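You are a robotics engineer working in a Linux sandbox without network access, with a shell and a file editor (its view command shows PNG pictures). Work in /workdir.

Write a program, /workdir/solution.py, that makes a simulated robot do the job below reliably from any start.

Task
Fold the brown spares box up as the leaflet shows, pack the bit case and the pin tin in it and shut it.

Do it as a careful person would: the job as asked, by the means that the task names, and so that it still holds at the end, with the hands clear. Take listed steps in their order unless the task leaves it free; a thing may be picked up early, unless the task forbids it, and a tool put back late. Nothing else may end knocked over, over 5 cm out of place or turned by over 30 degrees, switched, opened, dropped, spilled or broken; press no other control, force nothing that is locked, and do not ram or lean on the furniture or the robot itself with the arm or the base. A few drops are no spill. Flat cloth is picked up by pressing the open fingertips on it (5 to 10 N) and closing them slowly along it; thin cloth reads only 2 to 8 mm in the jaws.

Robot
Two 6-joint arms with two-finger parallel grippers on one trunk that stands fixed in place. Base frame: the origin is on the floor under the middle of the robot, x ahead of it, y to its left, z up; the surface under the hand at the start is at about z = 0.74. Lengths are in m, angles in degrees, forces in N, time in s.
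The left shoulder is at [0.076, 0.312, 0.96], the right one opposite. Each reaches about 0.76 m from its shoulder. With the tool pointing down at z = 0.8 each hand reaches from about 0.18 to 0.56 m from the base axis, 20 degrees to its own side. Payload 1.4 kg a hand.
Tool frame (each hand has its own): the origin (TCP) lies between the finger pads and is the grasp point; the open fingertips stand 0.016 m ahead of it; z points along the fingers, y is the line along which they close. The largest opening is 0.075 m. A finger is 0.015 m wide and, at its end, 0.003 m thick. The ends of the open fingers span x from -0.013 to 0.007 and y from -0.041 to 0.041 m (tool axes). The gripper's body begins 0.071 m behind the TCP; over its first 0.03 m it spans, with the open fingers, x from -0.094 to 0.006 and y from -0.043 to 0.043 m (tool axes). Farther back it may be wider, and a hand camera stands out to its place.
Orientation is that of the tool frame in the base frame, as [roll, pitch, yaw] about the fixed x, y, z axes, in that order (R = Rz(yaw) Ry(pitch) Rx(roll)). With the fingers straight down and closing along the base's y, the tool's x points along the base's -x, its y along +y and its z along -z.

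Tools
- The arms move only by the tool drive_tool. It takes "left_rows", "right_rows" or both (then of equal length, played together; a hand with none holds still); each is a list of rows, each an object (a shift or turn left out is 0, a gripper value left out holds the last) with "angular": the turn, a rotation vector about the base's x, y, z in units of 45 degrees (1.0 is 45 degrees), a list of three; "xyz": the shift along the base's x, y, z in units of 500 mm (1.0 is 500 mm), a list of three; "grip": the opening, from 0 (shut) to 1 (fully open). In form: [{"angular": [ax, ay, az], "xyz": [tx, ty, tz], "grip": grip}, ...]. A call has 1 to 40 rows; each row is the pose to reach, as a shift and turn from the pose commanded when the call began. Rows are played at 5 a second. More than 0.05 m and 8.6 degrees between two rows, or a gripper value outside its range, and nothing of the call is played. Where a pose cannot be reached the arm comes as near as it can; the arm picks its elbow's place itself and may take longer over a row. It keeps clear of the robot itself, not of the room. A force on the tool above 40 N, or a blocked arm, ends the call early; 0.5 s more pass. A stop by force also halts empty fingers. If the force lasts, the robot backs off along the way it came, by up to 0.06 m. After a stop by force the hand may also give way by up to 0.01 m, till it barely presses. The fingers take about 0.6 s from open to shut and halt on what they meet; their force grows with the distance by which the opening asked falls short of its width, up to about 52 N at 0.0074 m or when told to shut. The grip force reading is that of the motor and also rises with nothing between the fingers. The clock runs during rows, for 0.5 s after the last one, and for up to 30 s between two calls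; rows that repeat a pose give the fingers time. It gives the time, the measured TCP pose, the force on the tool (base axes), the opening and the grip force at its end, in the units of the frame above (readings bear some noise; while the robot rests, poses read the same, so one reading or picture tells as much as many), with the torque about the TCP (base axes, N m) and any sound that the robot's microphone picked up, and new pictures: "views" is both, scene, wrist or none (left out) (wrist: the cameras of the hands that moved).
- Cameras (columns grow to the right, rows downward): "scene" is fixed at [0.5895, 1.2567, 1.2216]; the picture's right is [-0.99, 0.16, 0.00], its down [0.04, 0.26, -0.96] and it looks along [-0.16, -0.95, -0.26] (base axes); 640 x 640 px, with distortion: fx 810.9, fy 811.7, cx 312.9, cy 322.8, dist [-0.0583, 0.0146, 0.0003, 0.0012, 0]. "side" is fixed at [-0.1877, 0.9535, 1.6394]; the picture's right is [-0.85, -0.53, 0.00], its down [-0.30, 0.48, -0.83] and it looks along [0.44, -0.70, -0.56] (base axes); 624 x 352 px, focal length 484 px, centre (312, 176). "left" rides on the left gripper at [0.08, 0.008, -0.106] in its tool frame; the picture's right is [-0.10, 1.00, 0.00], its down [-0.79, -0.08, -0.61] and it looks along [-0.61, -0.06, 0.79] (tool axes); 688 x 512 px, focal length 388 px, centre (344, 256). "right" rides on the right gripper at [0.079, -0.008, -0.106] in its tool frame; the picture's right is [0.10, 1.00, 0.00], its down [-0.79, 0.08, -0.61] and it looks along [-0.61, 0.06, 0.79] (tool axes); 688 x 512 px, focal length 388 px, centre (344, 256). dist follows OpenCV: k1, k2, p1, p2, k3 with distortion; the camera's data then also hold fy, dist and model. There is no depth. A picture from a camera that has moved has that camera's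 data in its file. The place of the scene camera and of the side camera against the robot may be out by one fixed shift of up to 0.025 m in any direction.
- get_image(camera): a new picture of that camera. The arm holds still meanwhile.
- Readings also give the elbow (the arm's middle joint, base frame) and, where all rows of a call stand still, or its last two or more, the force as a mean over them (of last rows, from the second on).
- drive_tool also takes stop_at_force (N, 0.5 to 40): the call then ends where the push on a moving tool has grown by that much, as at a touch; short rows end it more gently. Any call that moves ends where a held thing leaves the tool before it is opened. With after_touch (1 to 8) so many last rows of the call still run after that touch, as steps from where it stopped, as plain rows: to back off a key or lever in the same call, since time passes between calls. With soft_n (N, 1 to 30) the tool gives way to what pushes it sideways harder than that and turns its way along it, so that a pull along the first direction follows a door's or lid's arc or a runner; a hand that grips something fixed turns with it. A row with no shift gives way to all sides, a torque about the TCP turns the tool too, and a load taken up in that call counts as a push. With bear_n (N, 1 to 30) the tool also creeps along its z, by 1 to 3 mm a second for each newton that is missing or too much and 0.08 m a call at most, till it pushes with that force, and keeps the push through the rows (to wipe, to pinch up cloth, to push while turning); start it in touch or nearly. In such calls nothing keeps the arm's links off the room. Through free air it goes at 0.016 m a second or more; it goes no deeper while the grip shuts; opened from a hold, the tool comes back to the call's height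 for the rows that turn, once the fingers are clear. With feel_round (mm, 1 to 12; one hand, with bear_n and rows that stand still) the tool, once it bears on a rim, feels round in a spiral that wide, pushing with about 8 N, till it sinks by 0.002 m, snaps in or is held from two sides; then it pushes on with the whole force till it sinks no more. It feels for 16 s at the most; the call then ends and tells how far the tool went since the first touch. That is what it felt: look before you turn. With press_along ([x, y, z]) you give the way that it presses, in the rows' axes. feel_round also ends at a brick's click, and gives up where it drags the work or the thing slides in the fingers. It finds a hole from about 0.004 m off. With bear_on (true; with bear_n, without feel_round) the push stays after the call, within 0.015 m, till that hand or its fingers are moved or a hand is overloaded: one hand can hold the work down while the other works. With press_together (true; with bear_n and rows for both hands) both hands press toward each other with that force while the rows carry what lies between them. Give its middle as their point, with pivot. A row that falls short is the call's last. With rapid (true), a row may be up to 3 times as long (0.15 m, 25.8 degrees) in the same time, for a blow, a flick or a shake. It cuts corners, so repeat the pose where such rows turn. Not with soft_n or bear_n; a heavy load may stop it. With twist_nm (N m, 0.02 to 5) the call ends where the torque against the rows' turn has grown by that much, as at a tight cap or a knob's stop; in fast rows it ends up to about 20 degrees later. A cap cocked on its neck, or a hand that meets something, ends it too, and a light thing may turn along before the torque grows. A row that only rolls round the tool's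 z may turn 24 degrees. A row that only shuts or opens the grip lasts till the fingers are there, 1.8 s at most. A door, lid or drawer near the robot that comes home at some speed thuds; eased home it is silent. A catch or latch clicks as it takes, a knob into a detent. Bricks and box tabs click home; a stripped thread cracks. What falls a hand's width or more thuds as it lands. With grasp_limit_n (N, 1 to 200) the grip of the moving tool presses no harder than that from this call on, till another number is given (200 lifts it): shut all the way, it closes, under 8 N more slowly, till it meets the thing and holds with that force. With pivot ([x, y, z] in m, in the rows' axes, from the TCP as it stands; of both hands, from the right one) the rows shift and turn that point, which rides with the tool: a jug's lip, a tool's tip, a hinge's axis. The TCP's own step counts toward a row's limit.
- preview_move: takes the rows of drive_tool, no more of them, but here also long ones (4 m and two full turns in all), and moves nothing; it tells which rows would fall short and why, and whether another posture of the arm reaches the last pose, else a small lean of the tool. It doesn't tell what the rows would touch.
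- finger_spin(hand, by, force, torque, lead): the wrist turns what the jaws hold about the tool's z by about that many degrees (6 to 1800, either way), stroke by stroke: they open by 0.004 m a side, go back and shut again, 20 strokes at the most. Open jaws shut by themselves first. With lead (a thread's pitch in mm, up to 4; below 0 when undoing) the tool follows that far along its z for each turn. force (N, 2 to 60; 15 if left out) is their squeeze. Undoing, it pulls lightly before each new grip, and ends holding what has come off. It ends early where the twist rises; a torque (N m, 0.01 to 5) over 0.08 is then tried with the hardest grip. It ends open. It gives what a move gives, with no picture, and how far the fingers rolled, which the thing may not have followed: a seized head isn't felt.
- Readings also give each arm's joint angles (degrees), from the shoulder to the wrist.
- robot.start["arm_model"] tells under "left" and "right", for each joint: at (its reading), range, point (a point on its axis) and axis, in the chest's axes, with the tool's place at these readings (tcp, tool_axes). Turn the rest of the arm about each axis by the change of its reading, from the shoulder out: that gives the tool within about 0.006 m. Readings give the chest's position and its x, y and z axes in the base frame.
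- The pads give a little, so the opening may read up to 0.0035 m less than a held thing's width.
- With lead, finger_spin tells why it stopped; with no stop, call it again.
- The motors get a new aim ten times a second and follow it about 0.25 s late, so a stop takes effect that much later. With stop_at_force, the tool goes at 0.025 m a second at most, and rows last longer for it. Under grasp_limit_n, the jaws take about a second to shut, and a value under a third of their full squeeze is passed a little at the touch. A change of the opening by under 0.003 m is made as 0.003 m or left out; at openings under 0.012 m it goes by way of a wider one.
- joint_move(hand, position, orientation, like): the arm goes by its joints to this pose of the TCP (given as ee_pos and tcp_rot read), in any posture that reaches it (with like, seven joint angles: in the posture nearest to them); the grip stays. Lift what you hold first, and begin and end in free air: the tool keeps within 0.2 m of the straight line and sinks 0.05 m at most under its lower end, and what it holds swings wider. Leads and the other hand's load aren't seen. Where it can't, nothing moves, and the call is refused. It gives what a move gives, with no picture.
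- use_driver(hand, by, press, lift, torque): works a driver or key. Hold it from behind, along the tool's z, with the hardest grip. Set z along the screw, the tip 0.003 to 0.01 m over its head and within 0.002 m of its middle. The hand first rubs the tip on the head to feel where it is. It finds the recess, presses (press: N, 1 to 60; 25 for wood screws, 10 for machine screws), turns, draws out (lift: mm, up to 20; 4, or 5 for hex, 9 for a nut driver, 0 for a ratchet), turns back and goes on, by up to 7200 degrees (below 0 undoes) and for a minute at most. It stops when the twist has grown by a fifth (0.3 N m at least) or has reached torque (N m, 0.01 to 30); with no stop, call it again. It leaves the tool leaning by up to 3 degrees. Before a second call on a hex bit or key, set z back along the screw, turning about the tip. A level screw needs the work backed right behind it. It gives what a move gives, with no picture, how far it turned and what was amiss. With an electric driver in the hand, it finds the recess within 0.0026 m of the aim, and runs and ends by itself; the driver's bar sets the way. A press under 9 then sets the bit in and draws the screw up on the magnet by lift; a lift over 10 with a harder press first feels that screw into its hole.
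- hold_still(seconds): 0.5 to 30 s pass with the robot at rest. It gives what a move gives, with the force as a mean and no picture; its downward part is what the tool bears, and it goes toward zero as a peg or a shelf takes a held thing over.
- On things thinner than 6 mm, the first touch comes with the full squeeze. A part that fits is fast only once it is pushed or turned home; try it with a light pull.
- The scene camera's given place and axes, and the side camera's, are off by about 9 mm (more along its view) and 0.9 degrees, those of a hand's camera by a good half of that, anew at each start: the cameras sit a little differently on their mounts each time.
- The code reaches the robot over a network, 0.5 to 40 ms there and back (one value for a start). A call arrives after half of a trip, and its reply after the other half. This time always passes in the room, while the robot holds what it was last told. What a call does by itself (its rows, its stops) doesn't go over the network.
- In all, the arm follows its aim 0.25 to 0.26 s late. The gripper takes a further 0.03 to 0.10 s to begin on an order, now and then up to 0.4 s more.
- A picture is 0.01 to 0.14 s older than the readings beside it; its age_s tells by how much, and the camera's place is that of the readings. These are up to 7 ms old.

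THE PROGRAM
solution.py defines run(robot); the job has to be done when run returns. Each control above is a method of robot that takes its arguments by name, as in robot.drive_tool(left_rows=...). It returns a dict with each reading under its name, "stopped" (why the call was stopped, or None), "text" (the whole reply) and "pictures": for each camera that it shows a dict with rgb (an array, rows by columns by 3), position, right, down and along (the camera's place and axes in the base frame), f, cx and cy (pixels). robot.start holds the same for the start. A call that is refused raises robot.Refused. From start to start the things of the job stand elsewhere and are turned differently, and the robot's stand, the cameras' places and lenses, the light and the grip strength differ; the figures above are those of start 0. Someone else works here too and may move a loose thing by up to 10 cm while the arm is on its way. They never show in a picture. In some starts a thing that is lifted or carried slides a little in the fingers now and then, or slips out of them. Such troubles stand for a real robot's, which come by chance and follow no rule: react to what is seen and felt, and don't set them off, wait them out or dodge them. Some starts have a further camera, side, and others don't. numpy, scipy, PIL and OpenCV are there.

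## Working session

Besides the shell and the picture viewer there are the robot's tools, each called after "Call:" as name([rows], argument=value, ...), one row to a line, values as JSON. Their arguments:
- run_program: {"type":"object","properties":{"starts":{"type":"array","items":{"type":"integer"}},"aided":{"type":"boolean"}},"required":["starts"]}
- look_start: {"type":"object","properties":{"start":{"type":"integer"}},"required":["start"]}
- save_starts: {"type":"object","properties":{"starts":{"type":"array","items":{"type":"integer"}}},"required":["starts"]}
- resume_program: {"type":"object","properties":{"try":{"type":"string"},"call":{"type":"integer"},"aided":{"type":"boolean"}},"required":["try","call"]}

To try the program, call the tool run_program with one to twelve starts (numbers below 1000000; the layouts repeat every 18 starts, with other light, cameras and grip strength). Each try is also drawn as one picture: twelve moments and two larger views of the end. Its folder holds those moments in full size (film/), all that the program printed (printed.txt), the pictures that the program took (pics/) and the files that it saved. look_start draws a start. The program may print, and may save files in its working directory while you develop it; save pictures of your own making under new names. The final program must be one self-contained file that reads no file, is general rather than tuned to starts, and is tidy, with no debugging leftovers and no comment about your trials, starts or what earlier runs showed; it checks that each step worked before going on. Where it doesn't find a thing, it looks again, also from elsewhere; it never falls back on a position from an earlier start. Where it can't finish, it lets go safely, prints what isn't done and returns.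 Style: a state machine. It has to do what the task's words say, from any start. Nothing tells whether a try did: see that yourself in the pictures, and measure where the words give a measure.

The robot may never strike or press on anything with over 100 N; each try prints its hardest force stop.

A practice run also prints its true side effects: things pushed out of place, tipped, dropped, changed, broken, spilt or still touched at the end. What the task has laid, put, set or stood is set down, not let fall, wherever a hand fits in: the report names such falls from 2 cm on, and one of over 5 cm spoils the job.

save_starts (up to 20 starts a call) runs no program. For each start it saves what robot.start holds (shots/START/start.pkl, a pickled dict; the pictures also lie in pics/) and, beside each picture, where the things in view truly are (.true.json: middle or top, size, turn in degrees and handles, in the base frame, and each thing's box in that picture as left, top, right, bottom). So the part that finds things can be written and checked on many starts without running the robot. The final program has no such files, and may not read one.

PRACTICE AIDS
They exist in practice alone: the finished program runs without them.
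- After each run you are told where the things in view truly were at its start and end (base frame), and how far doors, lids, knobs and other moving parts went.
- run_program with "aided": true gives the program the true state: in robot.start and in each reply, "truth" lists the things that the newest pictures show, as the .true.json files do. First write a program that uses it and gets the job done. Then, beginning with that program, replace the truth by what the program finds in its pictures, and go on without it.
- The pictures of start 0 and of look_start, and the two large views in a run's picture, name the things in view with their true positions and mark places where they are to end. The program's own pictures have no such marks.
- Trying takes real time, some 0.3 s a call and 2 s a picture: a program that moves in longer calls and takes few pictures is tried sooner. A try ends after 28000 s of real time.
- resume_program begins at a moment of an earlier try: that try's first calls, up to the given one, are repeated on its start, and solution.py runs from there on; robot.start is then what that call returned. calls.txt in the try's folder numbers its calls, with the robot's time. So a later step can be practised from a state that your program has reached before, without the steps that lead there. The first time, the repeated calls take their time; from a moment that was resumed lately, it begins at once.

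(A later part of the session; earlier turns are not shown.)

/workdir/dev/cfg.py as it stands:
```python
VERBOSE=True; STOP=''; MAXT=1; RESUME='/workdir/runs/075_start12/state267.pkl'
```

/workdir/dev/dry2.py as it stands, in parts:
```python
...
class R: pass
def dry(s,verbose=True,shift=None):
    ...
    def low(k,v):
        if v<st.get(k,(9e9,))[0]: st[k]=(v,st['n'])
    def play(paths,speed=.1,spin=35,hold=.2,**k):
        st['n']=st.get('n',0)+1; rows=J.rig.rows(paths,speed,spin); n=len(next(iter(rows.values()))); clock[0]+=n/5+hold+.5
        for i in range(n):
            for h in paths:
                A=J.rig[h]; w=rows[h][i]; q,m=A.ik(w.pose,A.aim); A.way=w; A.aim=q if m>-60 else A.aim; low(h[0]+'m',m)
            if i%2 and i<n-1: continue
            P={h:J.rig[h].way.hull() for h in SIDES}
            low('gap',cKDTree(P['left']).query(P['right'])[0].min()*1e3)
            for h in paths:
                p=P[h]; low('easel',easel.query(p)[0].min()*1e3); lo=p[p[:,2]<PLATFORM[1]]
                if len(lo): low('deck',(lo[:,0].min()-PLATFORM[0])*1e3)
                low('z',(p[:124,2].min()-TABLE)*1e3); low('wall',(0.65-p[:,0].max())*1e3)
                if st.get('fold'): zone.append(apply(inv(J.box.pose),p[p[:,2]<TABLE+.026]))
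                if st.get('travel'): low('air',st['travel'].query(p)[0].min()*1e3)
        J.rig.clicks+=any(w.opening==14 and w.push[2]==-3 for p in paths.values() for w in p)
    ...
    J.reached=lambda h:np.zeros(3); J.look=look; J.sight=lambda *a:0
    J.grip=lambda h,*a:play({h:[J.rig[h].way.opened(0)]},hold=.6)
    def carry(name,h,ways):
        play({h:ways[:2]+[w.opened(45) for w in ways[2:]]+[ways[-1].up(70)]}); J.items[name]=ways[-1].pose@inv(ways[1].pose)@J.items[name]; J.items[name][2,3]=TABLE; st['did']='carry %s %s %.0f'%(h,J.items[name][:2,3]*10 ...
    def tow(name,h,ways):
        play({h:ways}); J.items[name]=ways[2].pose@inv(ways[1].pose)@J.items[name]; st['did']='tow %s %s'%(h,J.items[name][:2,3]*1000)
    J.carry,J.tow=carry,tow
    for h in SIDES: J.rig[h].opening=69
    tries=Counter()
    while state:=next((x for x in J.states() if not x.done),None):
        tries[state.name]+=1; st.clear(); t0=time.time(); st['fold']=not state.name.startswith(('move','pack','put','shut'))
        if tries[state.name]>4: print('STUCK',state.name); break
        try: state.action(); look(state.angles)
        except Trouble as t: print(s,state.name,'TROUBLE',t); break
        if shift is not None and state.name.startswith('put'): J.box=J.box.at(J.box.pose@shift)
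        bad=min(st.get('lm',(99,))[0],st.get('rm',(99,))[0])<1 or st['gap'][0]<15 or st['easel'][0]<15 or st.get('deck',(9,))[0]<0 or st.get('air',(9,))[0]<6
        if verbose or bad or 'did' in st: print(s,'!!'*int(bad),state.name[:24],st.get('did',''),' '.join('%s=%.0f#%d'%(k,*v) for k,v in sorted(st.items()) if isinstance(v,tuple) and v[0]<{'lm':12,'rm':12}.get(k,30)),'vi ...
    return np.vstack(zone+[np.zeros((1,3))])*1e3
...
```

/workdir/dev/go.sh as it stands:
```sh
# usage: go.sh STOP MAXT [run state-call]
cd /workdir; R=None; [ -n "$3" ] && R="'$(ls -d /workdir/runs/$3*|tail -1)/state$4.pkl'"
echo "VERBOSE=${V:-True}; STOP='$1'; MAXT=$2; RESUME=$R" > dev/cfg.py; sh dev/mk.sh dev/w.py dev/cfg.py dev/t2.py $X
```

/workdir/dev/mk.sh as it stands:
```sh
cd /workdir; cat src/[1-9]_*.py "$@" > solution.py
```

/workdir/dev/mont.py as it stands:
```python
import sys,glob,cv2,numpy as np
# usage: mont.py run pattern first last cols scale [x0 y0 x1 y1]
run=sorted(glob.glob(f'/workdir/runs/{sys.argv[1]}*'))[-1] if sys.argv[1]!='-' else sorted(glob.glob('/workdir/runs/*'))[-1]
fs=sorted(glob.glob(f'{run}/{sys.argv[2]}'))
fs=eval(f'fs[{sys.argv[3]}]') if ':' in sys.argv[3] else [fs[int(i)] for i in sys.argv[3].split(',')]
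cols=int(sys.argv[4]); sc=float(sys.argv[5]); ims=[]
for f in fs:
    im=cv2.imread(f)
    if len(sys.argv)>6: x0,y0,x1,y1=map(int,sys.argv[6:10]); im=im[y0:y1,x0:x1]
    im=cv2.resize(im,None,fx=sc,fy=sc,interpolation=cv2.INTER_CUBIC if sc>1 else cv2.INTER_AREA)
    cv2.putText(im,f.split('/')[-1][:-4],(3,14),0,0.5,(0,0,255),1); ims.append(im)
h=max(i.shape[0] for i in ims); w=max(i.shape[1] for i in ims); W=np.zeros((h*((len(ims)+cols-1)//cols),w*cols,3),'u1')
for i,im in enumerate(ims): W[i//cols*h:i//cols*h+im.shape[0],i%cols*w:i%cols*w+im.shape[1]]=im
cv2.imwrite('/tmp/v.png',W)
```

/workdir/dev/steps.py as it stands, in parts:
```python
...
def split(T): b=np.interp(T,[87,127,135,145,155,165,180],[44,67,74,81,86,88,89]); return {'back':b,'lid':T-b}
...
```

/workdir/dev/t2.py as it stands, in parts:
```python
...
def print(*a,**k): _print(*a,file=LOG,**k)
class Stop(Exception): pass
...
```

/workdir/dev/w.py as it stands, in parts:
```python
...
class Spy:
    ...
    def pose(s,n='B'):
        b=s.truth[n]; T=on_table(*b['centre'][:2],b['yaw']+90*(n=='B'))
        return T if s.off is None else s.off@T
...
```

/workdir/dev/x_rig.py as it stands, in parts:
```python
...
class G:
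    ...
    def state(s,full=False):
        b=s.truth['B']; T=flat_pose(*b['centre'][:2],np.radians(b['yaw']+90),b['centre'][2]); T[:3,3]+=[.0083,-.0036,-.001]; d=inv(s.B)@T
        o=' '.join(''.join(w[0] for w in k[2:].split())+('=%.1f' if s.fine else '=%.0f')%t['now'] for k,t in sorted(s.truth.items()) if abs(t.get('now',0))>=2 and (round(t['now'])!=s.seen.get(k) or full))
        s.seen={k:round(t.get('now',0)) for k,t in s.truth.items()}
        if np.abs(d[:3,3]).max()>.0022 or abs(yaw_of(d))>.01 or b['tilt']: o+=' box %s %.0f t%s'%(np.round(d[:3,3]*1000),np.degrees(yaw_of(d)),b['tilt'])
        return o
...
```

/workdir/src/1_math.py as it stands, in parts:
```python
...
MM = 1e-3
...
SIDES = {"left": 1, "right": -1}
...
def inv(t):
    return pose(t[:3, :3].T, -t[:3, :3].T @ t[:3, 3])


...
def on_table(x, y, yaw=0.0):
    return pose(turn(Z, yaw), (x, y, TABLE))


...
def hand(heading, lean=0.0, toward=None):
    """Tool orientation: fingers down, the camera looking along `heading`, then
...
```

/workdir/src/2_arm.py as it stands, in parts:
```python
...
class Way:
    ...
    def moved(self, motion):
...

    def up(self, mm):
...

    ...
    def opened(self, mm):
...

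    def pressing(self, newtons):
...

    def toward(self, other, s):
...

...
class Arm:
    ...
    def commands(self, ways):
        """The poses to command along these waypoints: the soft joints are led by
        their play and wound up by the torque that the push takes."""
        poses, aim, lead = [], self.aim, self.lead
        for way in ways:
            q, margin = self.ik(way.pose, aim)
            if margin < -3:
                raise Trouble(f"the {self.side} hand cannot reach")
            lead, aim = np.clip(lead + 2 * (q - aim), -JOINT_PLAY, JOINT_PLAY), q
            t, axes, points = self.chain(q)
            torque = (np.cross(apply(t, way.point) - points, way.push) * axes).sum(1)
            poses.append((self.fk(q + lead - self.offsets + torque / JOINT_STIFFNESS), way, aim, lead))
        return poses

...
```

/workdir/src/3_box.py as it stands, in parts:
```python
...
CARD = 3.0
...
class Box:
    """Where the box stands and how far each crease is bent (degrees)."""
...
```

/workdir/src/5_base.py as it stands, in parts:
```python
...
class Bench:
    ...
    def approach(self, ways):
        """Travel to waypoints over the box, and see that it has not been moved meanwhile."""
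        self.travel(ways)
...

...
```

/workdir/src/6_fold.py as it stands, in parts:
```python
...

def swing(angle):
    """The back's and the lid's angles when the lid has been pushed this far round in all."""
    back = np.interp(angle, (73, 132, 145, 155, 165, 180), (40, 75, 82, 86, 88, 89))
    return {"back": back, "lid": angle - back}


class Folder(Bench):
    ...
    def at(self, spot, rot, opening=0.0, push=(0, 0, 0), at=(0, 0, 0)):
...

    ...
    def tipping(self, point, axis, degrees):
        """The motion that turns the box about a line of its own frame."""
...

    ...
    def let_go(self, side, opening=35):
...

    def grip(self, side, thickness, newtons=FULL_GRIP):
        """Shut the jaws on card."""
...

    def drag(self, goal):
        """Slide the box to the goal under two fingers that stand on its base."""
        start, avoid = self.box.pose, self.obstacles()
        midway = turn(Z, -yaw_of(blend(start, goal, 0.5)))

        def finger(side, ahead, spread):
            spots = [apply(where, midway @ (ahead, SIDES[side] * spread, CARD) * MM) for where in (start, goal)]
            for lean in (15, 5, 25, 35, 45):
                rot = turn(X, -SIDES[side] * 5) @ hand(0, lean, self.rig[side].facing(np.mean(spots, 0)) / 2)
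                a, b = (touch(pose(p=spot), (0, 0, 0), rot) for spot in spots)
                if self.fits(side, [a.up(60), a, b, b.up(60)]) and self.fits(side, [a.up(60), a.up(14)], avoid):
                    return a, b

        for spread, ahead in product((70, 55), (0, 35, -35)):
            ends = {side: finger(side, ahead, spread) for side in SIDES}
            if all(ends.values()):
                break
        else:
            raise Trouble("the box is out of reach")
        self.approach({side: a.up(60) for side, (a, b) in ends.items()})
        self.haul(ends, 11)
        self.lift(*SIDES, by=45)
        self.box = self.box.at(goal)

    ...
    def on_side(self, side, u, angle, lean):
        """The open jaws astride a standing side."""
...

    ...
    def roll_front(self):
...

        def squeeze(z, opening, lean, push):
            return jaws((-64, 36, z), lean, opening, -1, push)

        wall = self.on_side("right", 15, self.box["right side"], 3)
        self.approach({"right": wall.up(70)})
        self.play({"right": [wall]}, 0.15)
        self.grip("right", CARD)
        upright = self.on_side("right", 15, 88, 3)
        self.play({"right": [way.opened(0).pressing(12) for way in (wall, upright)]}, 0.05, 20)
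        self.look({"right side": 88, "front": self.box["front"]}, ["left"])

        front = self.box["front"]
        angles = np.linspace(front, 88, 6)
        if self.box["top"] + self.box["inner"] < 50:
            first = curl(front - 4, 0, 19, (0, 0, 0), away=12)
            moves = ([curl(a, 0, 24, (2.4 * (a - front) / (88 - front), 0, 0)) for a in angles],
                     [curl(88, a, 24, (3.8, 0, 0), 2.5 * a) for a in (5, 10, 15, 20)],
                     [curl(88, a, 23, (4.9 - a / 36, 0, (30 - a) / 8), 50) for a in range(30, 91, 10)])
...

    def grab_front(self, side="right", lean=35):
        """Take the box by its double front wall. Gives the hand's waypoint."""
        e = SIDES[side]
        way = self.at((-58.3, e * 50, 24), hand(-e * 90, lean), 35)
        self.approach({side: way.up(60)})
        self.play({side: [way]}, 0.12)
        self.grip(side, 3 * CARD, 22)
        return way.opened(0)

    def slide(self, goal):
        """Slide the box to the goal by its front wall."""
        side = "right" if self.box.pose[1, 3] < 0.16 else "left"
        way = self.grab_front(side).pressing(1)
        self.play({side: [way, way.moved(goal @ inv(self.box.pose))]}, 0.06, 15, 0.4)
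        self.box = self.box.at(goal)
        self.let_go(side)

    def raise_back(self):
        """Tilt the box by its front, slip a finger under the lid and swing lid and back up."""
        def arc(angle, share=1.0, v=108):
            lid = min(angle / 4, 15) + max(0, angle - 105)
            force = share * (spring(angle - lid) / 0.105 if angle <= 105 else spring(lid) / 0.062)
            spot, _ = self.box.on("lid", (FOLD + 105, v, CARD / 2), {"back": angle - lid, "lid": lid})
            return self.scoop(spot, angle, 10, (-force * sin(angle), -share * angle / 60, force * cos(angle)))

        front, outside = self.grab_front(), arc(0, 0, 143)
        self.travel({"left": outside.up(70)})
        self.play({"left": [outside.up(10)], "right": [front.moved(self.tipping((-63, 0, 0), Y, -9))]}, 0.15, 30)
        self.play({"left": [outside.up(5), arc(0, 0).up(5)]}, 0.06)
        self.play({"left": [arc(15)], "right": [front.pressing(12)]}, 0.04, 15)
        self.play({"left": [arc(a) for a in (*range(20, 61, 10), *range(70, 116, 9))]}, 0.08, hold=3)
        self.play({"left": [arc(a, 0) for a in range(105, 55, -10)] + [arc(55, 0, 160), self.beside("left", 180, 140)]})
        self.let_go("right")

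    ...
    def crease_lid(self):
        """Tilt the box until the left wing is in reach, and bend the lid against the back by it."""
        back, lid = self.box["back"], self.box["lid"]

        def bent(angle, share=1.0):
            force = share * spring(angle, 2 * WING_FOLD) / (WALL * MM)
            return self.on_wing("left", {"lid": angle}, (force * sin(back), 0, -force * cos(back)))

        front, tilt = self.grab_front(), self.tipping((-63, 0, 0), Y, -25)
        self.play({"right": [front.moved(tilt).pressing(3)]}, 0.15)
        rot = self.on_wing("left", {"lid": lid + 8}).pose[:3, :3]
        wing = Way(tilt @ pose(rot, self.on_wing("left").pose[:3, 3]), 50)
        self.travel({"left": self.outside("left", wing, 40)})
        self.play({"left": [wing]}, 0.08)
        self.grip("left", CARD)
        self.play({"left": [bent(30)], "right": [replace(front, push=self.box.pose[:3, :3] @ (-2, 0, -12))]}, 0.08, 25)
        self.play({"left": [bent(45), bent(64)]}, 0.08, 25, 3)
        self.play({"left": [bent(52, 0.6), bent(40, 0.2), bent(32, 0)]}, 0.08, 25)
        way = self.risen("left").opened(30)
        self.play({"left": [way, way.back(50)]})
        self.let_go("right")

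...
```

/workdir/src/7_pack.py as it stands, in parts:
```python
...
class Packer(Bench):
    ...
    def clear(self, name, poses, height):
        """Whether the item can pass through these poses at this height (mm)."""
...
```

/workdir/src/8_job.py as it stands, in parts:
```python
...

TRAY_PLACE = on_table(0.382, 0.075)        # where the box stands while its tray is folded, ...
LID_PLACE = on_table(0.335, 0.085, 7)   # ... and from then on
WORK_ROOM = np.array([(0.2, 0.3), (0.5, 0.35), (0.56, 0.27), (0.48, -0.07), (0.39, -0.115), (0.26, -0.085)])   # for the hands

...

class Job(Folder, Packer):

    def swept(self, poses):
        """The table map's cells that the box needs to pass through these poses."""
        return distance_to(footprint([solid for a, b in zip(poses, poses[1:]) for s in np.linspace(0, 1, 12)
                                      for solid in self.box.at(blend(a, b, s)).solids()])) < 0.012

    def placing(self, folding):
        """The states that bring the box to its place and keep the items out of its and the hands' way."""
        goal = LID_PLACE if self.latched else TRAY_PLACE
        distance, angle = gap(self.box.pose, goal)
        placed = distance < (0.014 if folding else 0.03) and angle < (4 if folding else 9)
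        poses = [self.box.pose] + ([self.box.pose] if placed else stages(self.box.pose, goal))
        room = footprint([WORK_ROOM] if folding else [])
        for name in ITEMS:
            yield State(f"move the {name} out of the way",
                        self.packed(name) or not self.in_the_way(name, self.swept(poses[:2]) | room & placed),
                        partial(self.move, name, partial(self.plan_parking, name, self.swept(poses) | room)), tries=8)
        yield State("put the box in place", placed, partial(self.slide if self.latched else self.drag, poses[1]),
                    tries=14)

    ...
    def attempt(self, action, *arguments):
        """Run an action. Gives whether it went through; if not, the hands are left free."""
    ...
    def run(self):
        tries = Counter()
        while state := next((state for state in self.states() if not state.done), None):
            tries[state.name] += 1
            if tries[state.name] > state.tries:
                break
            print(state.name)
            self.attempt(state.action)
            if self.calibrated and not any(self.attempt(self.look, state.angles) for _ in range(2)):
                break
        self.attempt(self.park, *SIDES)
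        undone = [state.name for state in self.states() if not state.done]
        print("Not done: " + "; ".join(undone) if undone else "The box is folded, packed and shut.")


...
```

Call:
run_program(starts=[12], aided=true)

```text
start 12: the program ran to its end; ended at 0 s after 10 calls; force stops 0; side effects: none; picture: runs/078_start12/film.png
truly, at the start (base frame, m): brown spares box middle [0.295, 0.058, 0.741], turned -96.0 degrees; bit case middle [0.466, -0.145, 0.749], turned 157.0 degrees; brown spares box inside top [0.297, 0.058, 0.743], turned -96.0 degrees; pin tin middle [0.35, 0.321, 0.749], turned 86.0 degrees; box leaflet middle [0.427, -0.424, 0.873], turned -83.0 degrees; brown spares box left side middle [0.307, 0.17, 0.741], turned to 0.0 degrees (shut 90.0, open 0.0); brown spares box left back ear middle [0.389, 0.162, 0.741], turned to 0.0 degrees (shut 90.0, open 0.0); brown spares box left front ear middle [0.222, 0.179, 0.741], turned to -0.0 degrees (shut 90.0, open 0.0); brown spares box left lid wing middle [0.469, 0.143, 0.741], turned to 0.0 degrees (shut 90.0, open 0.0); brown spares box back wall middle [0.378, 0.049, 0.741], turned to -0.0 degrees (shut 90.0, open 0.0); brown spares box front wall middle [0.212, 0.066, 0.741], turned to -0.0 degrees (shut 90.0, open 0.0); brown spares box lid middle [0.456, 0.041, 0.741], turned to -0.0 degrees (shut 90.0, open 0.0); brown spares box wall top middle [0.188, 0.069, 0.741], turned to -0.0 degrees (shut 90.0, open 0.0); brown spares box inner wall middle [0.163, 0.072, 0.741], turned to 0.0 degrees (shut 90.0, open 0.0); brown spares box lid flap middle [0.529, 0.034, 0.741], turned to 0.0 degrees (shut 90.0, open 0.0); brown spares box right side middle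 [0.284, -0.055, 0.741], turned to 0.0 degrees (shut 90.0, open 0.0)
truly, at the end (base frame, m): brown spares box middle [0.295, 0.058, 0.741], turned -96.0 degrees; bit case middle [0.466, -0.145, 0.749], turned 157.0 degrees; brown spares box inside top [0.297, 0.058, 0.743], turned -96.0 degrees; pin tin middle [0.35, 0.321, 0.749], turned 86.0 degrees; box leaflet middle [0.427, -0.424, 0.873], turned -83.0 degrees; brown spares box left side middle [0.307, 0.17, 0.741], turned to 0.0 degrees (shut 90.0, open 0.0); brown spares box left back ear middle [0.389, 0.162, 0.741], turned to 0.0 degrees (shut 90.0, open 0.0); brown spares box left front ear middle [0.222, 0.179, 0.741], turned to -0.0 degrees (shut 90.0, open 0.0); brown spares box left lid wing middle [0.469, 0.143, 0.741], turned to 0.0 degrees (shut 90.0, open 0.0); brown spares box back wall middle [0.378, 0.049, 0.741], turned to -0.0 degrees (shut 90.0, open 0.0); brown spares box front wall middle [0.212, 0.066, 0.741], turned to -0.0 degrees (shut 90.0, open 0.0); brown spares box lid middle [0.456, 0.041, 0.741], turned to -0.0 degrees (shut 90.0, open 0.0); brown spares box wall top middle [0.188, 0.069, 0.741], turned to -0.0 degrees (shut 90.0, open 0.0); brown spares box inner wall middle [0.163, 0.072, 0.741], turned to 0.0 degrees (shut 90.0, open 0.0); brown spares box lid flap middle [0.529, 0.034, 0.741], turned to 0.0 degrees (shut 90.0, open 0.0); brown spares box right side middle [0.284, -0.055, 0.741], turned to 0.0 degrees (shut 90.0, open 0.0)
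truly, parts that move: brown spares box left side turns from 90 (shut) to 0 (open) degrees: 0 at the start, 0 to 0 on the way, 0 at the end; brown spares box left back ear turns from 90 (shut) to 0 (open) degrees: 0 at the start, 0 to 0 on the way, 0 at the end; brown spares box left front ear turns from 90 (shut) to 0 (open) degrees: -0 at the start, -0 to -0 on the way, -0 at the end; brown spares box left lid wing turns from 90 (shut) to 0 (open) degrees: 0 at the start, 0 to 0 on the way, 0 at the end; brown spares box back wall turns from 90 (shut) to 0 (open) degrees: -0 at the start, -0 to -0 on the way, -0 at the end; brown spares box front wall turns from 90 (shut) to 0 (open) degrees: -0 at the start, -0 to -0 on the way, -0 at the end; brown spares box lid turns from 90 (shut) to 0 (open) degrees: -0 at the start, -0 to -0 on the way, -0 at the end; brown spares box wall top turns from 90 (shut) to 0 (open) degrees: -0 at the start, -0 to -0 on the way, -0 at the end
put the box in place right 2 deck 19 first short at None every row is in reach
fold the left ears in left 12 deck 2 first short at -15 left hand would fall short: row 13, 14, 15, 16, 17, 18, 19, 20, 21, 22 (row 13: the arm would meet the robot's body; short by 0.00
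fold the right ears in right 12 deck 2 first short at -18 right hand would fall short: row 14, 15, 16, 17, 18, 19, 20, 21, 22 (row 14: the arm would meet the robot's body; short by 0.006 m
fold the front up left 2 deck 8 first short at -42 left hand would fall short: row 22 (row 22: the arm would meet the robot's body; short by 0.005 m and 0.0 degrees; no clear postur
roll the front over un left 7 deck -6 first short at 0 left hand would fall short: row 8, 9, 10, 11, 12, 13, 14, 15, 16, 17, 18, 19, 20, 21, 22 (row 8: the arm would meet the robot's bo
crease the lid right 4 deck -5 first short at -3 right hand would fall short: row 9, 10, 11, 12, 13, 14, 15, 16, 17, 18, 19, 20, 21, 22 (row 9: the arm would meet the robot's body
pack the bit case right 3 deck 4 first short at -30 right hand would fall short: row 18, 19, 20, 21, 22 (row 18: the arm would meet the robot's body; short by 0.005 m and 0.0 degrees
pack the pin tin left 3 deck 17 first short at None every row is in reach
shut the lid left 6 deck 3 first short at None every row is in reach
shut the lid right 8 deck 6 first short at -9 right hand would fall short: row 11, 12, 13, 14, 15, 16, 17, 18, 19, 20, 21, 22 (row 11: the arm would meet the robot's body; shor
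```

```bash
cd /workdir; cat $(ls -d runs/*|tail -1)/printed.txt | cut -c1-220
```

```text
put the box in place right 2 deck 19 first short at None every row is in reach
fold the left ears in left 12 deck 2 first short at -15 left hand would fall short: row 13, 14, 15, 16, 17, 18, 19, 20, 21, 22 (row 13: the arm would meet the robot's body; short by 0.00
fold the right ears in right 12 deck 2 first short at -18 right hand would fall short: row 14, 15, 16, 17, 18, 19, 20, 21, 22 (row 14: the arm would meet the robot's body; short by 0.006 m
fold the front up left 2 deck 8 first short at -42 left hand would fall short: row 22 (row 22: the arm would meet the robot's body; short by 0.005 m and 0.0 degrees; no clear postur
roll the front over un left 7 deck -6 first short at 0 left hand would fall short: row 8, 9, 10, 11, 12, 13, 14, 15, 16, 17, 18, 19, 20, 21, 22 (row 8: the arm would meet the robot's bo
crease the lid right 4 deck -5 first short at -3 right hand would fall short: row 9, 10, 11, 12, 13, 14, 15, 16, 17, 18, 19, 20, 21, 22 (row 9: the arm would meet the robot's body
pack the bit case right 3 deck 4 first short at -30 right hand would fall short: row 18, 19, 20, 21, 22 (row 18: the arm would meet the robot's body; short by 0.005 m and 0.0 degrees
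pack the pin tin left 3 deck 17 first short at None every row is in reach
shut the lid left 6 deck 3 first short at None every row is in reach
shut the lid right 8 deck 6 first short at -9 right hand would fall short: row 11, 12, 13, 14, 15, 16, 17, 18, 19, 20, 21, 22 (row 11: the arm would meet the robot's body; shor
```

```bash
cd /workdir; python3 - <<'E'
p='src/6_fold.py'; s=open(p).read()
a=s.index("    def grab_front("); b=s.index("    def raise_back(")
s=s[:a]+'''    def grab_front(self, side="right", lean=35):
        """Take the box by its double front wall and slide it to its place. Gives the hand's waypoint."""
        e = SIDES[side]
        way = self.at((-58.3, e * 50, 24), hand(-e * 90, lean), 35)
        self.approach({side: way.up(60)})
        self.play({side: [way]}, 0.12)
        self.grip(side, 3 * CARD, 22)
        return self.shift(side, way.opened(0), LID_PLACE)

    def slide(self):
        side = "right" if self.box.pose[1, 3] < 0.16 else "left"
        self.grab_front(side)
        self.let_go(side)

'''+s[b:]
s=s.replace('''    def drag(self, goal):''','''    def shift(self, side, way, goal):
        """Slide the box to the goal with the hand that grips it. Gives the hand's new waypoint."""
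        way = way.moved(goal @ inv(self.box.pose))
        self.play({side: [way.pressing(1)]}, 0.06, 15, 0.4)
        self.box = self.box.at(goal)
        return way

    def drag(self, goal):''')
s=s.replace('''        upright = self.on_side("right", 15, 88, 3)
        self.play({"right": [way.opened(0).pressing(12) for way in (wall, upright)]}, 0.05, 20)
''','''        wall = self.shift("right", wall.opened(0), ROLL_PLACE)
        self.play({"right": [way.pressing(12) for way in (wall, self.on_side("right", 15, 88, 3).opened(0))]}, 0.05, 20)
''')
s=s.replace('''        front, tilt = self.grab_front(), self.tipping((-63, 0, 0), Y, -25)
''','''        front, tilt = self.grab_front(), pose(p=X * 0.012) @ self.tipping((-63, 0, 0), Y, -25)
''')
s=s.replace('''def swing(angle):''','''TRAY_PLACE = on_table(0.384, 0.075)       # where the box stands while its sides and front are folded up, ...
ROLL_PLACE = on_table(0.395, 0.075)       # ... while the front is rolled over, ...
LID_PLACE = on_table(0.335, 0.085, 7)     # ... and from then on


def swing(angle):''')
open(p,'w').write(s)
p='src/8_job.py'; s=open(p).read()
a=s.index("TRAY_PLACE ="); b=s.index("WORK_ROOM")
s=s[:a]+s[b:]
s=s.replace("partial(self.slide if self.latched else self.drag, poses[1]),\n                    tries=14)","self.slide if self.latched else partial(self.drag, poses[1]), tries=14)")
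open(p,'w').write(s)
E
cat > /tmp/c.py <<'E'
import sys; sys.argv=['x','q']
src=open('/workdir/dev/dry2.py').read().replace("low(h[0]+'m',m)","low(h[0]+'m',m); m<12 and m<=st[h[0]+'m'][0] and st.update({h+'q':(np.degrees(q).round(),i,n)})").replace("        bad=min(","        [print(state.name,k,v) for k,v in st.items() if k.endswith('q')]; [st.pop(h+'q',0) for h in SIDES]\n        bad=min(")
exec(src); dry(0,True)
E
python3 /tmp/c.py | cut -c1-150
```

```text
0  move the pin tin out of  carry left [350. 370.] 14  vias 0 t14 cpu0.3
0  put the box in place  deck=19#2 gap=29#1 vias 0 t34 cpu0.3
0  lift the left side   vias 0 t54 cpu0.2
0  fold the left side up   vias 0 t78 cpu0.3
0  lift the right side   vias 0 t98 cpu0.2
0  fold the right side up   vias 0 t122 cpu0.2
0  fold the left ears in  deck=4#12 vias 0 t174 cpu0.4
0  fold the right ears in  deck=4#12 vias 0 t226 cpu0.3
fold the front up leftq (array([  4.,  60.,  87.,  82.,  30., -18.]), 10, 11)
0  fold the front up  deck=10#2 lm=6#12 z=26#12 vias 0 t265 cpu0.3
0  roll the front over unti  air=29#7 deck=7#8 gap=26#21 vias 0 t309 cpu0.3
0  put the box in place   vias 0 t321 cpu0.1
0  fold the back up  deck=27#9 vias 0 t353 cpu0.2
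0  crease the lid  air=22#15 deck=7#5 vias 0 t382 cpu0.2
0  fold the wings in  air=21#1 vias 2 t429 cpu0.5
0  set the wings square  air=22#1 vias 0 t443 cpu0.2
fold the flap in leftq (array([ 28.,  36., 152., -85.,  96., -82.]), 0, 13)
0  fold the flap in  lm=3#9 z=28#5 vias 0 t474 cpu0.2
0  pack the bit case tow right [ 350. -110.] deck=4#3 wall=-55#2 vias 0 t490 cpu1.0
0  pack the bit case carry right [339.3  50.3] -173 deck=27#3 vias 0 t507 cpu0.3
0  pack the pin tin carry left [330.5 121.7] 7 deck=17#3 vias 0 t524 cpu0.4
0  shut the lid  air=22#1 deck=3#6 gap=30#12 vias 1 t561 cpu0.4
```

```bash
cd /workdir; cat > /tmp/c.py <<'E'
import sys; sys.argv=['x','q']
from multiprocessing import Pool
src=open('/workdir/dev/dry2.py').read().replace("    tries=Counter()\n","""    tries=Counter(); J.rig.clicks=1; J.box=Box(LID_PLACE).bent({'front':90,'top':80,'inner':100,**{s+n:89 for s in SIDES for n in(' side',' front ear',' back ear')}}); J.items={'bit case':on_table(.35,-.16,10),'pin tin':on_table(.35,.37,14)}; J.placing=lambda f:[]; OUT.clear()
""").replace("        if verbose or bad","        OUT.append((state.name.split()[-1][:5],*[round(st.get(k,(99,))[0]) for k in('lm','rm','deck','easel')]))\n        if 0 and bad").replace("or 'did' in st","")
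OUT=[]; exec(src)
def f(a):
    global LID_PLACE
    LID_PLACE=on_table(a[0]*MM,a[1]*MM,a[2]); dry(12,False)
    o=[]
    for k,t in enumerate(('lm','rm','deck','easel')):
        m=min([x for x in OUT if x[0] not in('case','tin')],key=lambda x:x[k+1]); o.append(f'{t}={m[k+1]}({m[0]})')
    return a,' '.join(o)
with Pool(4) as p:
    for r in p.imap(f,list(product((335,345,355),(70,85,100),(0,3.5,7)))): print(*r)
E
nproc; python3 /tmp/c.py | cut -c1-150
```

```text
2
(335, 70, 0) lm=6(in) rm=9(in) deck=-2(lid) easel=2(in)
(335, 70, 3.5) lm=5(in) rm=13(in) deck=3(lid) easel=2(in)
(335, 70, 7) lm=5(in) rm=12(squar) deck=3(lid) easel=2(in)
(335, 85, 0) lm=4(in) rm=5(in) deck=-2(lid) easel=3(in)
(335, 85, 3.5) lm=4(in) rm=9(in) deck=3(lid) easel=4(in)
(335, 85, 7) lm=3(in) rm=12(in) deck=3(lid) easel=10(in)
(335, 100, 0) lm=3(in) rm=1(in) deck=-2(lid) easel=10(in)
(335, 100, 3.5) lm=2(in) rm=4(in) deck=3(lid) easel=12(in)
(335, 100, 7) lm=2(in) rm=8(in) deck=3(lid) easel=24(in)
(345, 70, 0) lm=5(lid) rm=9(in) deck=8(lid) easel=2(in)
(345, 70, 3.5) lm=7(in) rm=12(in) deck=13(lid) easel=3(squar)
(345, 70, 7) lm=6(in) rm=9(squar) deck=13(lid) easel=2(squar)
(345, 85, 0) lm=3(lid) rm=5(in) deck=8(lid) easel=3(squar)
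(345, 85, 3.5) lm=5(in) rm=8(in) deck=13(lid) easel=3(squar)
(345, 85, 7) lm=5(in) rm=10(squar) deck=13(lid) easel=10(squar)
(345, 100, 0) lm=2(lid) rm=-1(in) deck=8(lid) easel=10(in)
(345, 100, 3.5) lm=4(in) rm=3(in) deck=13(lid) easel=15(in)
(345, 100, 7) lm=3(in) rm=-90(squar) deck=13(lid) easel=24(in)
(355, 70, 0) lm=3(lid) rm=8(in) deck=18(lid) easel=1(in)
(355, 70, 3.5) lm=7(lid) rm=12(in) deck=23(lid) easel=3(in)
(355, 70, 7) lm=8(in) rm=4(squar) deck=23(lid) easel=4(squar)
(355, 85, 0) lm=1(lid) rm=4(in) deck=18(lid) easel=1(in)
(355, 85, 3.5) lm=6(lid) rm=8(in) deck=23(lid) easel=6(squar)
(355, 85, 7) lm=6(in) rm=-90(squar) deck=23(lid) easel=12(in)
(355, 100, 0) lm=-1(lid) rm=-2(in) deck=18(lid) easel=2(in)
(355, 100, 3.5) lm=4(lid) rm=2(in) deck=23(lid) easel=17(in)
(355, 100, 7) lm=5(in) rm=-90(in) deck=23(lid) easel=20(in)
```

```bash
cd /workdir; python3 - <<'E'
p='src/6_fold.py'; s=open(p).read()
s=s.replace("LID_PLACE = on_table(0.335, 0.085, 7)     #","LID_PLACE = on_table(0.34, 0.085, 7)      #")
open(p,'w').write(s)
p='src/2_arm.py'; s=open(p).read()
s=s.replace("if margin < -3:","if margin < -5:")
open(p,'w').write(s)
p='src/8_job.py'; s=open(p).read()
s=s.replace('''        placed = distance < (0.014 if folding else 0.03) and angle < (4 if folding else 9)
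''','''        slack = 0.4 if self.failed else 1 if folding else 2
        placed = distance < 0.014 * slack and angle < 4 * slack
''')
s=s.replace('''class Job(Folder, Packer):
''','''class Job(Folder, Packer):
    failed = False   # whether the last state ran into trouble
''')
s=s.replace("            self.attempt(state.action)\n","            self.failed = not self.attempt(state.action)\n")
open(p,'w').write(s)
E
V=True sh dev/go.sh '' 1 075 267
```

```text
(no output)
```

Call:
resume_program(try="075_start12", call=267, aided=true)

```text
start 12: the program ran to its end; ended at 689 s after 86 calls; force stops 0; side effects: none; picture: runs/079_start12/film.png
truly, at the start (base frame, m): brown spares box middle [0.295, 0.058, 0.741], turned -96.0 degrees; bit case middle [0.466, -0.145, 0.749], turned 157.0 degrees; brown spares box inside top [0.297, 0.058, 0.743], turned -96.0 degrees; pin tin middle [0.35, 0.321, 0.749], turned 86.0 degrees; box leaflet middle [0.427, -0.424, 0.873], turned -83.0 degrees; brown spares box left side middle [0.307, 0.17, 0.741], turned to 0.0 degrees (shut 90.0, open 0.0); brown spares box left back ear middle [0.389, 0.162, 0.741], turned to 0.0 degrees (shut 90.0, open 0.0); brown spares box left front ear middle [0.222, 0.179, 0.741], turned to -0.0 degrees (shut 90.0, open 0.0); brown spares box left lid wing middle [0.469, 0.143, 0.741], turned to 0.0 degrees (shut 90.0, open 0.0); brown spares box back wall middle [0.378, 0.049, 0.741], turned to -0.0 degrees (shut 90.0, open 0.0); brown spares box front wall middle [0.212, 0.066, 0.741], turned to -0.0 degrees (shut 90.0, open 0.0); brown spares box lid middle [0.456, 0.041, 0.741], turned to -0.0 degrees (shut 90.0, open 0.0); brown spares box wall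 top middle [0.188, 0.069, 0.741], turned to -0.0 degrees (shut 90.0, open 0.0); brown spares box inner wall middle [0.163, 0.072, 0.741], turned to 0.0 degrees (shut 90.0, open 0.0); brown spares box lid flap middle [0.529, 0.034, 0.741], turned to 0.0 degrees (shut 90.0, open 0.0); brown spares box right side middle [0.284, -0.055, 0.741], turned to 0.0 degrees (shut 90.0, open 0.0)
truly, at the end (base frame, m): brown spares box middle [0.34, 0.091, 0.741], turned -81.0 degrees; bit case middle [0.347, 0.059, 0.752], turned -171.0 degrees; brown spares box inside top [0.342, 0.092, 0.743], turned -81.0 degrees; pin tin middle [0.337, 0.33, 0.749], turned 12.0 degrees; brown spares box left side middle [0.327, 0.182, 0.763], turned to 88.5 degrees (shut 90.0, open 0.0); brown spares box left lid wing middle [0.418, 0.194, 0.832], turned to 77.9 degrees (shut 90.0, open 0.0); brown spares box left back ear middle [0.388, 0.167, 0.764], turned to 89.8 degrees (shut 90.0, open 0.0); brown spares box wall top middle [0.283, 0.082, 0.785], turned to 74.2 degrees (shut 90.0, open 0.0); brown spares box inner wall middle [0.286, 0.083, 0.765], turned to 104.5 degrees (shut 90.0, open 0.0); brown spares box front wall middle [0.279, 0.082, 0.763], turned to 89.6 degrees (shut 90.0, open 0.0); brown spares box lid middle [0.446, 0.107, 0.826], turned to 32.9 degrees (shut 90.0, open 0.0); brown spares box lid flap middle [0.446, 0.107, 0.892], turned to 62.8 degrees (shut 90.0, open 0.0); brown spares box back wall middle [0.417, 0.103, 0.756], turned to 43.2 degrees (shut 90.0, open 0.0); brown spares box right back ear middle [0.408, 0.033, 0.764], turned to 91.0 degrees (shut 90.0, open 0.0); brown spares box right side middle [0.354, 0.0, 0.763], turned to 88.5 degrees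 (shut 90.0, open 0.0); brown spares box right lid wing middle [0.445, 0.016, 0.832], turned to 78.4 degrees (shut 90.0, open 0.0)
truly, parts that move: brown spares box left side turns from 90 (shut) to 0 (open) degrees: 0 at the start, 0 to 88.5 on the way, 88.5 at the end; brown spares box left back ear turns from 90 (shut) to 0 (open) degrees: 0 at the start, 0 to 90 on the way, 89.8 at the end; brown spares box left front ear turns from 90 (shut) to 0 (open) degrees: -0 at the start, -0 to -0 on the way, -0 at the end; brown spares box left lid wing turns from 90 (shut) to 0 (open) degrees: 0 at the start, 0 to 78 on the way, 77.9 at the end; brown spares box back wall turns from 90 (shut) to 0 (open) degrees: -0 at the start, -0 to 45.8 on the way, 43.2 at the end; brown spares box front wall turns from 90 (shut) to 0 (open) degrees: -0 at the start, -0 to 90.4 on the way, 89.6 at the end; brown spares box lid turns from 90 (shut) to 0 (open) degrees: -0 at the start, -0 to 44.4 on the way, 32.9 at the end; brown spares box wall top turns from 90 (shut) to 0 (open) degrees: -0 at the start, -0 to 77.1 on the way, 74.2 at the end
calls 353 real 178 troubles 1   #351 l [  2.8 158.2  91.9] F[-1  0  0] w41.7/0  box[-2 0 1]
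```

```bash
cd /workdir; cat $(ls -d runs/*|tail -1)/log.txt | cut -c1-170 | awk '/^pack the/{p=1} /^shut|^put/{p=0} !p||/^==|troub|>>/'
```

```text
== #267 t=542 real=0 bc [ 455.8 -153.1] err[ 2.4 -1.5] -2 pt [345.6 370.2] err[-1.4  1.6] -0
put the box in place
  #268 r [-55.8 -49.8  86. ] F[0 1 1] w35.1/0 l=33 box[-2 -1 1]
  #270 r [-57.6 -49.4  25.9] F[1 1 0] w35.1/0  box[-2 -1 1]
  #271 r [-58.1 -49.5  25.2] F[-1  0  0] w8.6/35  box[-1 0 1]
  #272 r [-41.9 -52.8  24.5] F[-2  0  1] w8.6/35  box[13 -1 2]
  #273 r [-56.6 -49.8  24.7] F[-1  0  0] w34.7/0 wt=76 box[-1 0 0]
  #274 r [-57.5 -50.3  93.7] F[0 0 0] w34.7/0  box[-1 0 0]
   refine 317 0.89
  #277 t=555 saw [340.8  85.5] 7.1 box[-2 -0 0]  
== #277 t=555 real=14 bc [ 457.9 -151.7] err[ 1.  -3.6] -2 pt [345.6 370.2] err[-1.4  1.6] -0
set the wings square
  #278 l [105.  132.7 100.2] F[-1  0  0] w35.5/0 r [ 103.  -132.8   95.4] F[ 3  1 -1] w34.7/0  box[-2 -0 0]
  #280 l [113.9  77.9  94.2] F[-1 10  2] w12.5/0 r [120.6 -79.9  97.1] F[ -4 -11  -1] w12.5/0 l=44 lf=-0 box[-21 -1 -1] t6
  #281 l [ 92.6 135.5  99.9] F[ 0 -1  0] w56.6/0 r [  95.5 -130.1  104.1] F[3 1 0] w56.9/0 bw=44 l=36 lf=-5 box[-50 -17 8]
  #282 l [ 94.3 134.5 129.2] F[ 0  0 -1] w56.6/0 r [  94.9 -131.1  135. ] F[-2 -1  0] w56.9/0  box[-50 -17 8]
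   refine 350 0.99
  #285 t=570 saw [294.5  62.5] 15.7 box[-1 0 -0] back=47/44 lid=31/36 lw=91/78 rw=93/78 
== #285 t=570 real=31 bc [ 457.9 -151.7] err[ 1.  -3.6] -2 pt [345.6 370.2] err[-1.4  1.6] -0
put the box in place
  #286 r [-59.  -49.5  85.1] F[1 0 0] w34.7/0  box[-1 0 -0]
  #288 r [-58.2 -48.9  25.4] F[0 0 0] w34.7/0  box[-1 0 -0]
  #289 r [-59.2 -49.   23.8] F[0 0 0] w9.0/20 iw=104 box[-1 0 1]
  #290 r [-16.3 -31.1  24. ] F[-1 -1 -1] w9.0/20  box[48 10 -8]
  #291 r [-56.3 -48.7  25.3] F[-1  0  0] w34.7/0  box[-1 0 0]
  #292 r [-58.4 -50.5  95.6] F[-1  0 -1] w34.7/0  box[-1 0 0]
   refine 305 0.95
  #295 t=584 saw [340.5  85.1] 6.8 box[-1 0 1]  
== #295 t=584 real=48 bc [ 456.1 -151.9] err[ 2.6 -2.7] -2 pt [345.6 370.2] err[-1.4  1.6] -0
fold the flap in
  #296 r [-56.3 -50.9  85.6] F[0 1 1] w35.1/0  box[-1 0 1]
  #298 r [-56.6 -50.5  25.8] F[ 0  0 -1] w35.1/0  box[-1 0 1]
  #299 r [-57.8 -51.   23.8] F[0 1 0] w9.0/33  box[-1 1 1]
  #300 r [-57.7 -51.6  23.4] F[0 0 1] w9.0/34  box[-1 1 1]
  #301 r [-63.8 -51.1  23.9] F[1 0 2] w9.0/34  box[-3 0 0] t11
  #304 bw=46 lf=-1 box[-3 -1 0] t11
  #305 l [147.6  41.2 114.6] F[-1 -1  0] w2.0/54 r [-59.7 -53.7  21.6] F[-1  0  9] w9.0/34 bw=25 l=28 lf=111 box[-2 -1 0]
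  #306 bw=43 l=33 lf=63 box[-2 -1 0]
  #308 r [-56.8 -50.2  25.2] F[1 0 0] w34.7/0 wt=74 box[-2 -1 0]
  #309 r [-56.  -50.4  94. ] F[ 0  0 -1] w34.7/0  box[-2 -1 0]
   refine 346 0.97
  #312 t=619 saw [339.7  84.8] 7.1 box[-2 -1 0] back=43/43 lid=34/33 flap=62/63 
== #312 t=619 real=108 bc [ 458.1 -151.7] err[ 0.9 -3.7] -2 pt [345.6 370.2] err[-1.4  1.6] -0
== #325 t=642 real=135 bc [ 348.5 -104.4] err[-0.7 -3.1] -1 pt [345.6 370.2] err[-1.4  1.6] -0
== #341 t=667 real=161 bc [344.7  49.8] err[-0.2  2.1] 1 pt [345.6 370.2] err[-1.4  1.6] -0
  #348 >> stopped in row 5 (left hand): the held thing left the tool; the commanded pose is now the measured one []
  trouble: stopped in row 5 (left hand): the held thing left the tool; the commanded pose is now the measured one
```

```bash
cd /workdir; cat > dev/split.py <<'E'
_spy_on=spy_on
def spy_on(job,spy):
    _spy_on(job,spy); p0=job.play
    def play(paths,*a,**k):
        n=max(map(len,paths.values()))
        import sys
        if sys._getframe(1).f_code.co_name!=SPLIT or n<3: return p0(paths,*a,**k)
        P={h:[x for u,v in zip(p,p[1:]) for x in (u.toward(v,.5),v)] for h,p in paths.items()}
        for i in range(2*n-2):
            p0({h:p[i:i+1] for h,p in P.items()},*a[:2],**{**k,'hold':0})
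            if i in SHOTS: spy.get_image(camera='left')
        raise Stop()
    job.play=job.rig.play=play
SPLIT='square_wings'; SHOTS=(0,1,2,3,5,7)
E
X=dev/split.py V=True sh dev/go.sh '' 1 075 267
```

```text
(no output)
```

Call:
resume_program(try="075_start12", call=267, aided=true)

```text
start 12: the program ran to its end; ended at 566 s after 26 calls; force stops 0; side effects: spares flap is still touched; picture: runs/080_start12/film.png
truly, at the start (base frame, m): brown spares box middle [0.295, 0.058, 0.741], turned -96.0 degrees; bit case middle [0.466, -0.145, 0.749], turned 157.0 degrees; brown spares box inside top [0.297, 0.058, 0.743], turned -96.0 degrees; pin tin middle [0.35, 0.321, 0.749], turned 86.0 degrees; box leaflet middle [0.427, -0.424, 0.873], turned -83.0 degrees; brown spares box left side middle [0.307, 0.17, 0.741], turned to 0.0 degrees (shut 90.0, open 0.0); brown spares box left back ear middle [0.389, 0.162, 0.741], turned to 0.0 degrees (shut 90.0, open 0.0); brown spares box left front ear middle [0.222, 0.179, 0.741], turned to -0.0 degrees (shut 90.0, open 0.0); brown spares box left lid wing middle [0.469, 0.143, 0.741], turned to 0.0 degrees (shut 90.0, open 0.0); brown spares box back wall middle [0.378, 0.049, 0.741], turned to -0.0 degrees (shut 90.0, open 0.0); brown spares box front wall middle [0.212, 0.066, 0.741], turned to -0.0 degrees (shut 90.0, open 0.0); brown spares box lid middle [0.456, 0.041, 0.741], turned to -0.0 degrees (shut 90.0, open 0.0); brown spares box wall top middle [0.188, 0.069, 0.741], turned to -0.0 degrees (shut 90.0, open 0.0); brown spares box inner wall middle [0.163, 0.072, 0.741], turned to 0.0 degrees (shut 90.0, open 0.0); brown spares box lid flap middle [0.529, 0.034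, 0.741], turned to 0.0 degrees (shut 90.0, open 0.0); brown spares box right side middle [0.284, -0.055, 0.741], turned to 0.0 degrees (shut 90.0, open 0.0)
truly, at the end (base frame, m): brown spares box middle [0.316, 0.105, 0.741], turned -76.0 degrees; bit case middle [0.466, -0.145, 0.749], turned 157.0 degrees; brown spares box inside top [0.318, 0.105, 0.743], turned -76.0 degrees; pin tin middle [0.341, 0.376, 0.749], turned 15.0 degrees; brown spares box right lid wing middle [0.417, 0.038, 0.834], turned to 78.5 degrees (shut 90.0, open 0.0); brown spares box lid middle [0.409, 0.129, 0.83], turned to 36.1 degrees (shut 90.0, open 0.0); brown spares box lid flap middle [0.418, 0.131, 0.903], turned to -4.7 degrees (shut 90.0, open 0.0); brown spares box left lid wing middle [0.372, 0.213, 0.834], turned to 77.9 degrees (shut 90.0, open 0.0); brown spares box right back ear middle [0.389, 0.054, 0.764], turned to 91.1 degrees (shut 90.0, open 0.0); brown spares box back wall middle [0.39, 0.124, 0.758], turned to 47.9 degrees (shut 90.0, open 0.0); brown spares box left back ear middle [0.356, 0.185, 0.764], turned to 89.8 degrees (shut 90.0, open 0.0); brown spares box right side middle [0.339, 0.016, 0.763], turned to 88.5 degrees (shut 90.0, open 0.0); brown spares box left side middle [0.293, 0.194, 0.763], turned to 88.5 degrees (shut 90.0, open 0.0); brown spares box wall top middle [0.259, 0.09, 0.785], turned to 76.1 degrees (shut 90.0, open 0.0); brown spares box inner wall middle [0.263, 0.091, 0.765], turned to 102.7 degrees (shut 90.0, open 0.0); brown spares box front wall middle [0.256, 0.09, 0.763], turned to 89.5 degrees (shut 90.0, open 0.0)
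truly, parts that move: brown spares box left side turns from 90 (shut) to 0 (open) degrees: 0 at the start, 0 to 88.5 on the way, 88.5 at the end; brown spares box left back ear turns from 90 (shut) to 0 (open) degrees: 0 at the start, 0 to 90 on the way, 89.8 at the end; brown spares box left front ear turns from 90 (shut) to 0 (open) degrees: -0 at the start, -0 to -0 on the way, -0 at the end; brown spares box left lid wing turns from 90 (shut) to 0 (open) degrees: 0 at the start, 0 to 78 on the way, 77.9 at the end; brown spares box back wall turns from 90 (shut) to 0 (open) degrees: -0 at the start, -0 to 48.5 on the way, 47.9 at the end; brown spares box front wall turns from 90 (shut) to 0 (open) degrees: -0 at the start, -0 to 89.8 on the way, 89.5 at the end; brown spares box lid turns from 90 (shut) to 0 (open) degrees: -0 at the start, -0 to 36.4 on the way, 36.1 at the end; brown spares box wall top turns from 90 (shut) to 0 (open) degrees: -0 at the start, -0 to 77.1 on the way, 76.1 at the end
calls 293 real 43 troubles 0   #292 l [109.   42.9 102. ] F[-3  1  0] w13.3/0 r [113.4 -38.6 111.2] F[-3 -1 -1] w12.5/0  box[-25 16 6]
```

```bash
cd /workdir; tail -n +11 $(ls -d runs/*|tail -1)/log.txt | cut -c1-170; python3 dev/mont.py - 'pics/*left.png' -6: 3 0.7
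```

```text
== #277 t=555 real=21 bc [ 458.  -151.8] err[ 1.  -3.6] -3 pt [345.6 370.2] err[-1.4  1.6] -0
set the wings square
  #278 l [104.  132.3 100.3] F[-2 -1  1] w35.5/0 r [ 105.3 -131.9   96. ] F[ 6  1 -1] w34.7/0  box[-2 1 1]
  #280 l [106.1 105.5 102.2] F[1 0 0] w35.5/0 r [ 106.6 -103.5  103.6] F[4 0 1] w34.7/0  box[-2 1 1]
  #282 l [106.4  84.8 102.6] F[-2  1  0] w35.5/0 r [108.3 -82.4 103.8] F[-2 -2  0] w34.7/1 bw=48 l=36 box[-14 -1 -2]
  #284 l [103.7  73.2 102. ] F[-1  0  0] w31.2/0 r [106.2 -72.6 102.6] F[ 1 -1  0] w30.8/0  box[-19 3 3]
  #286 l [103.3  66.  102.9] F[2 0 1] w27.3/0 r [104.6 -63.3 105. ] F[-4 -2  0] w26.5/0  box[-21 7 4]
  #288 l [104.8  58.5 104.4] F[1 1 0] w24.2/0 r [103.2 -56.7 106.8] F[1 0 0] w23.8/0  box[-22 12 5]
  #289 l [104.8  52.1 104.5] F[0 0 0] w21.5/0 r [104.2 -49.3 110. ] F[-2 -1  0] w23.8/0  box[-24 15 6]
  #291 l [106.7  46.4 103.7] F[-1  0  0] w17.2/0 r [104.2 -46.2 103.6] F[-4 -2 -1] w17.5/0  box[-25 16 6]
  #292 l [109.   42.9 102. ] F[-3  1  0] w13.3/0 r [113.4 -38.6 111.2] F[-3 -1 -1] w12.5/0  box[-25 16 6]
```

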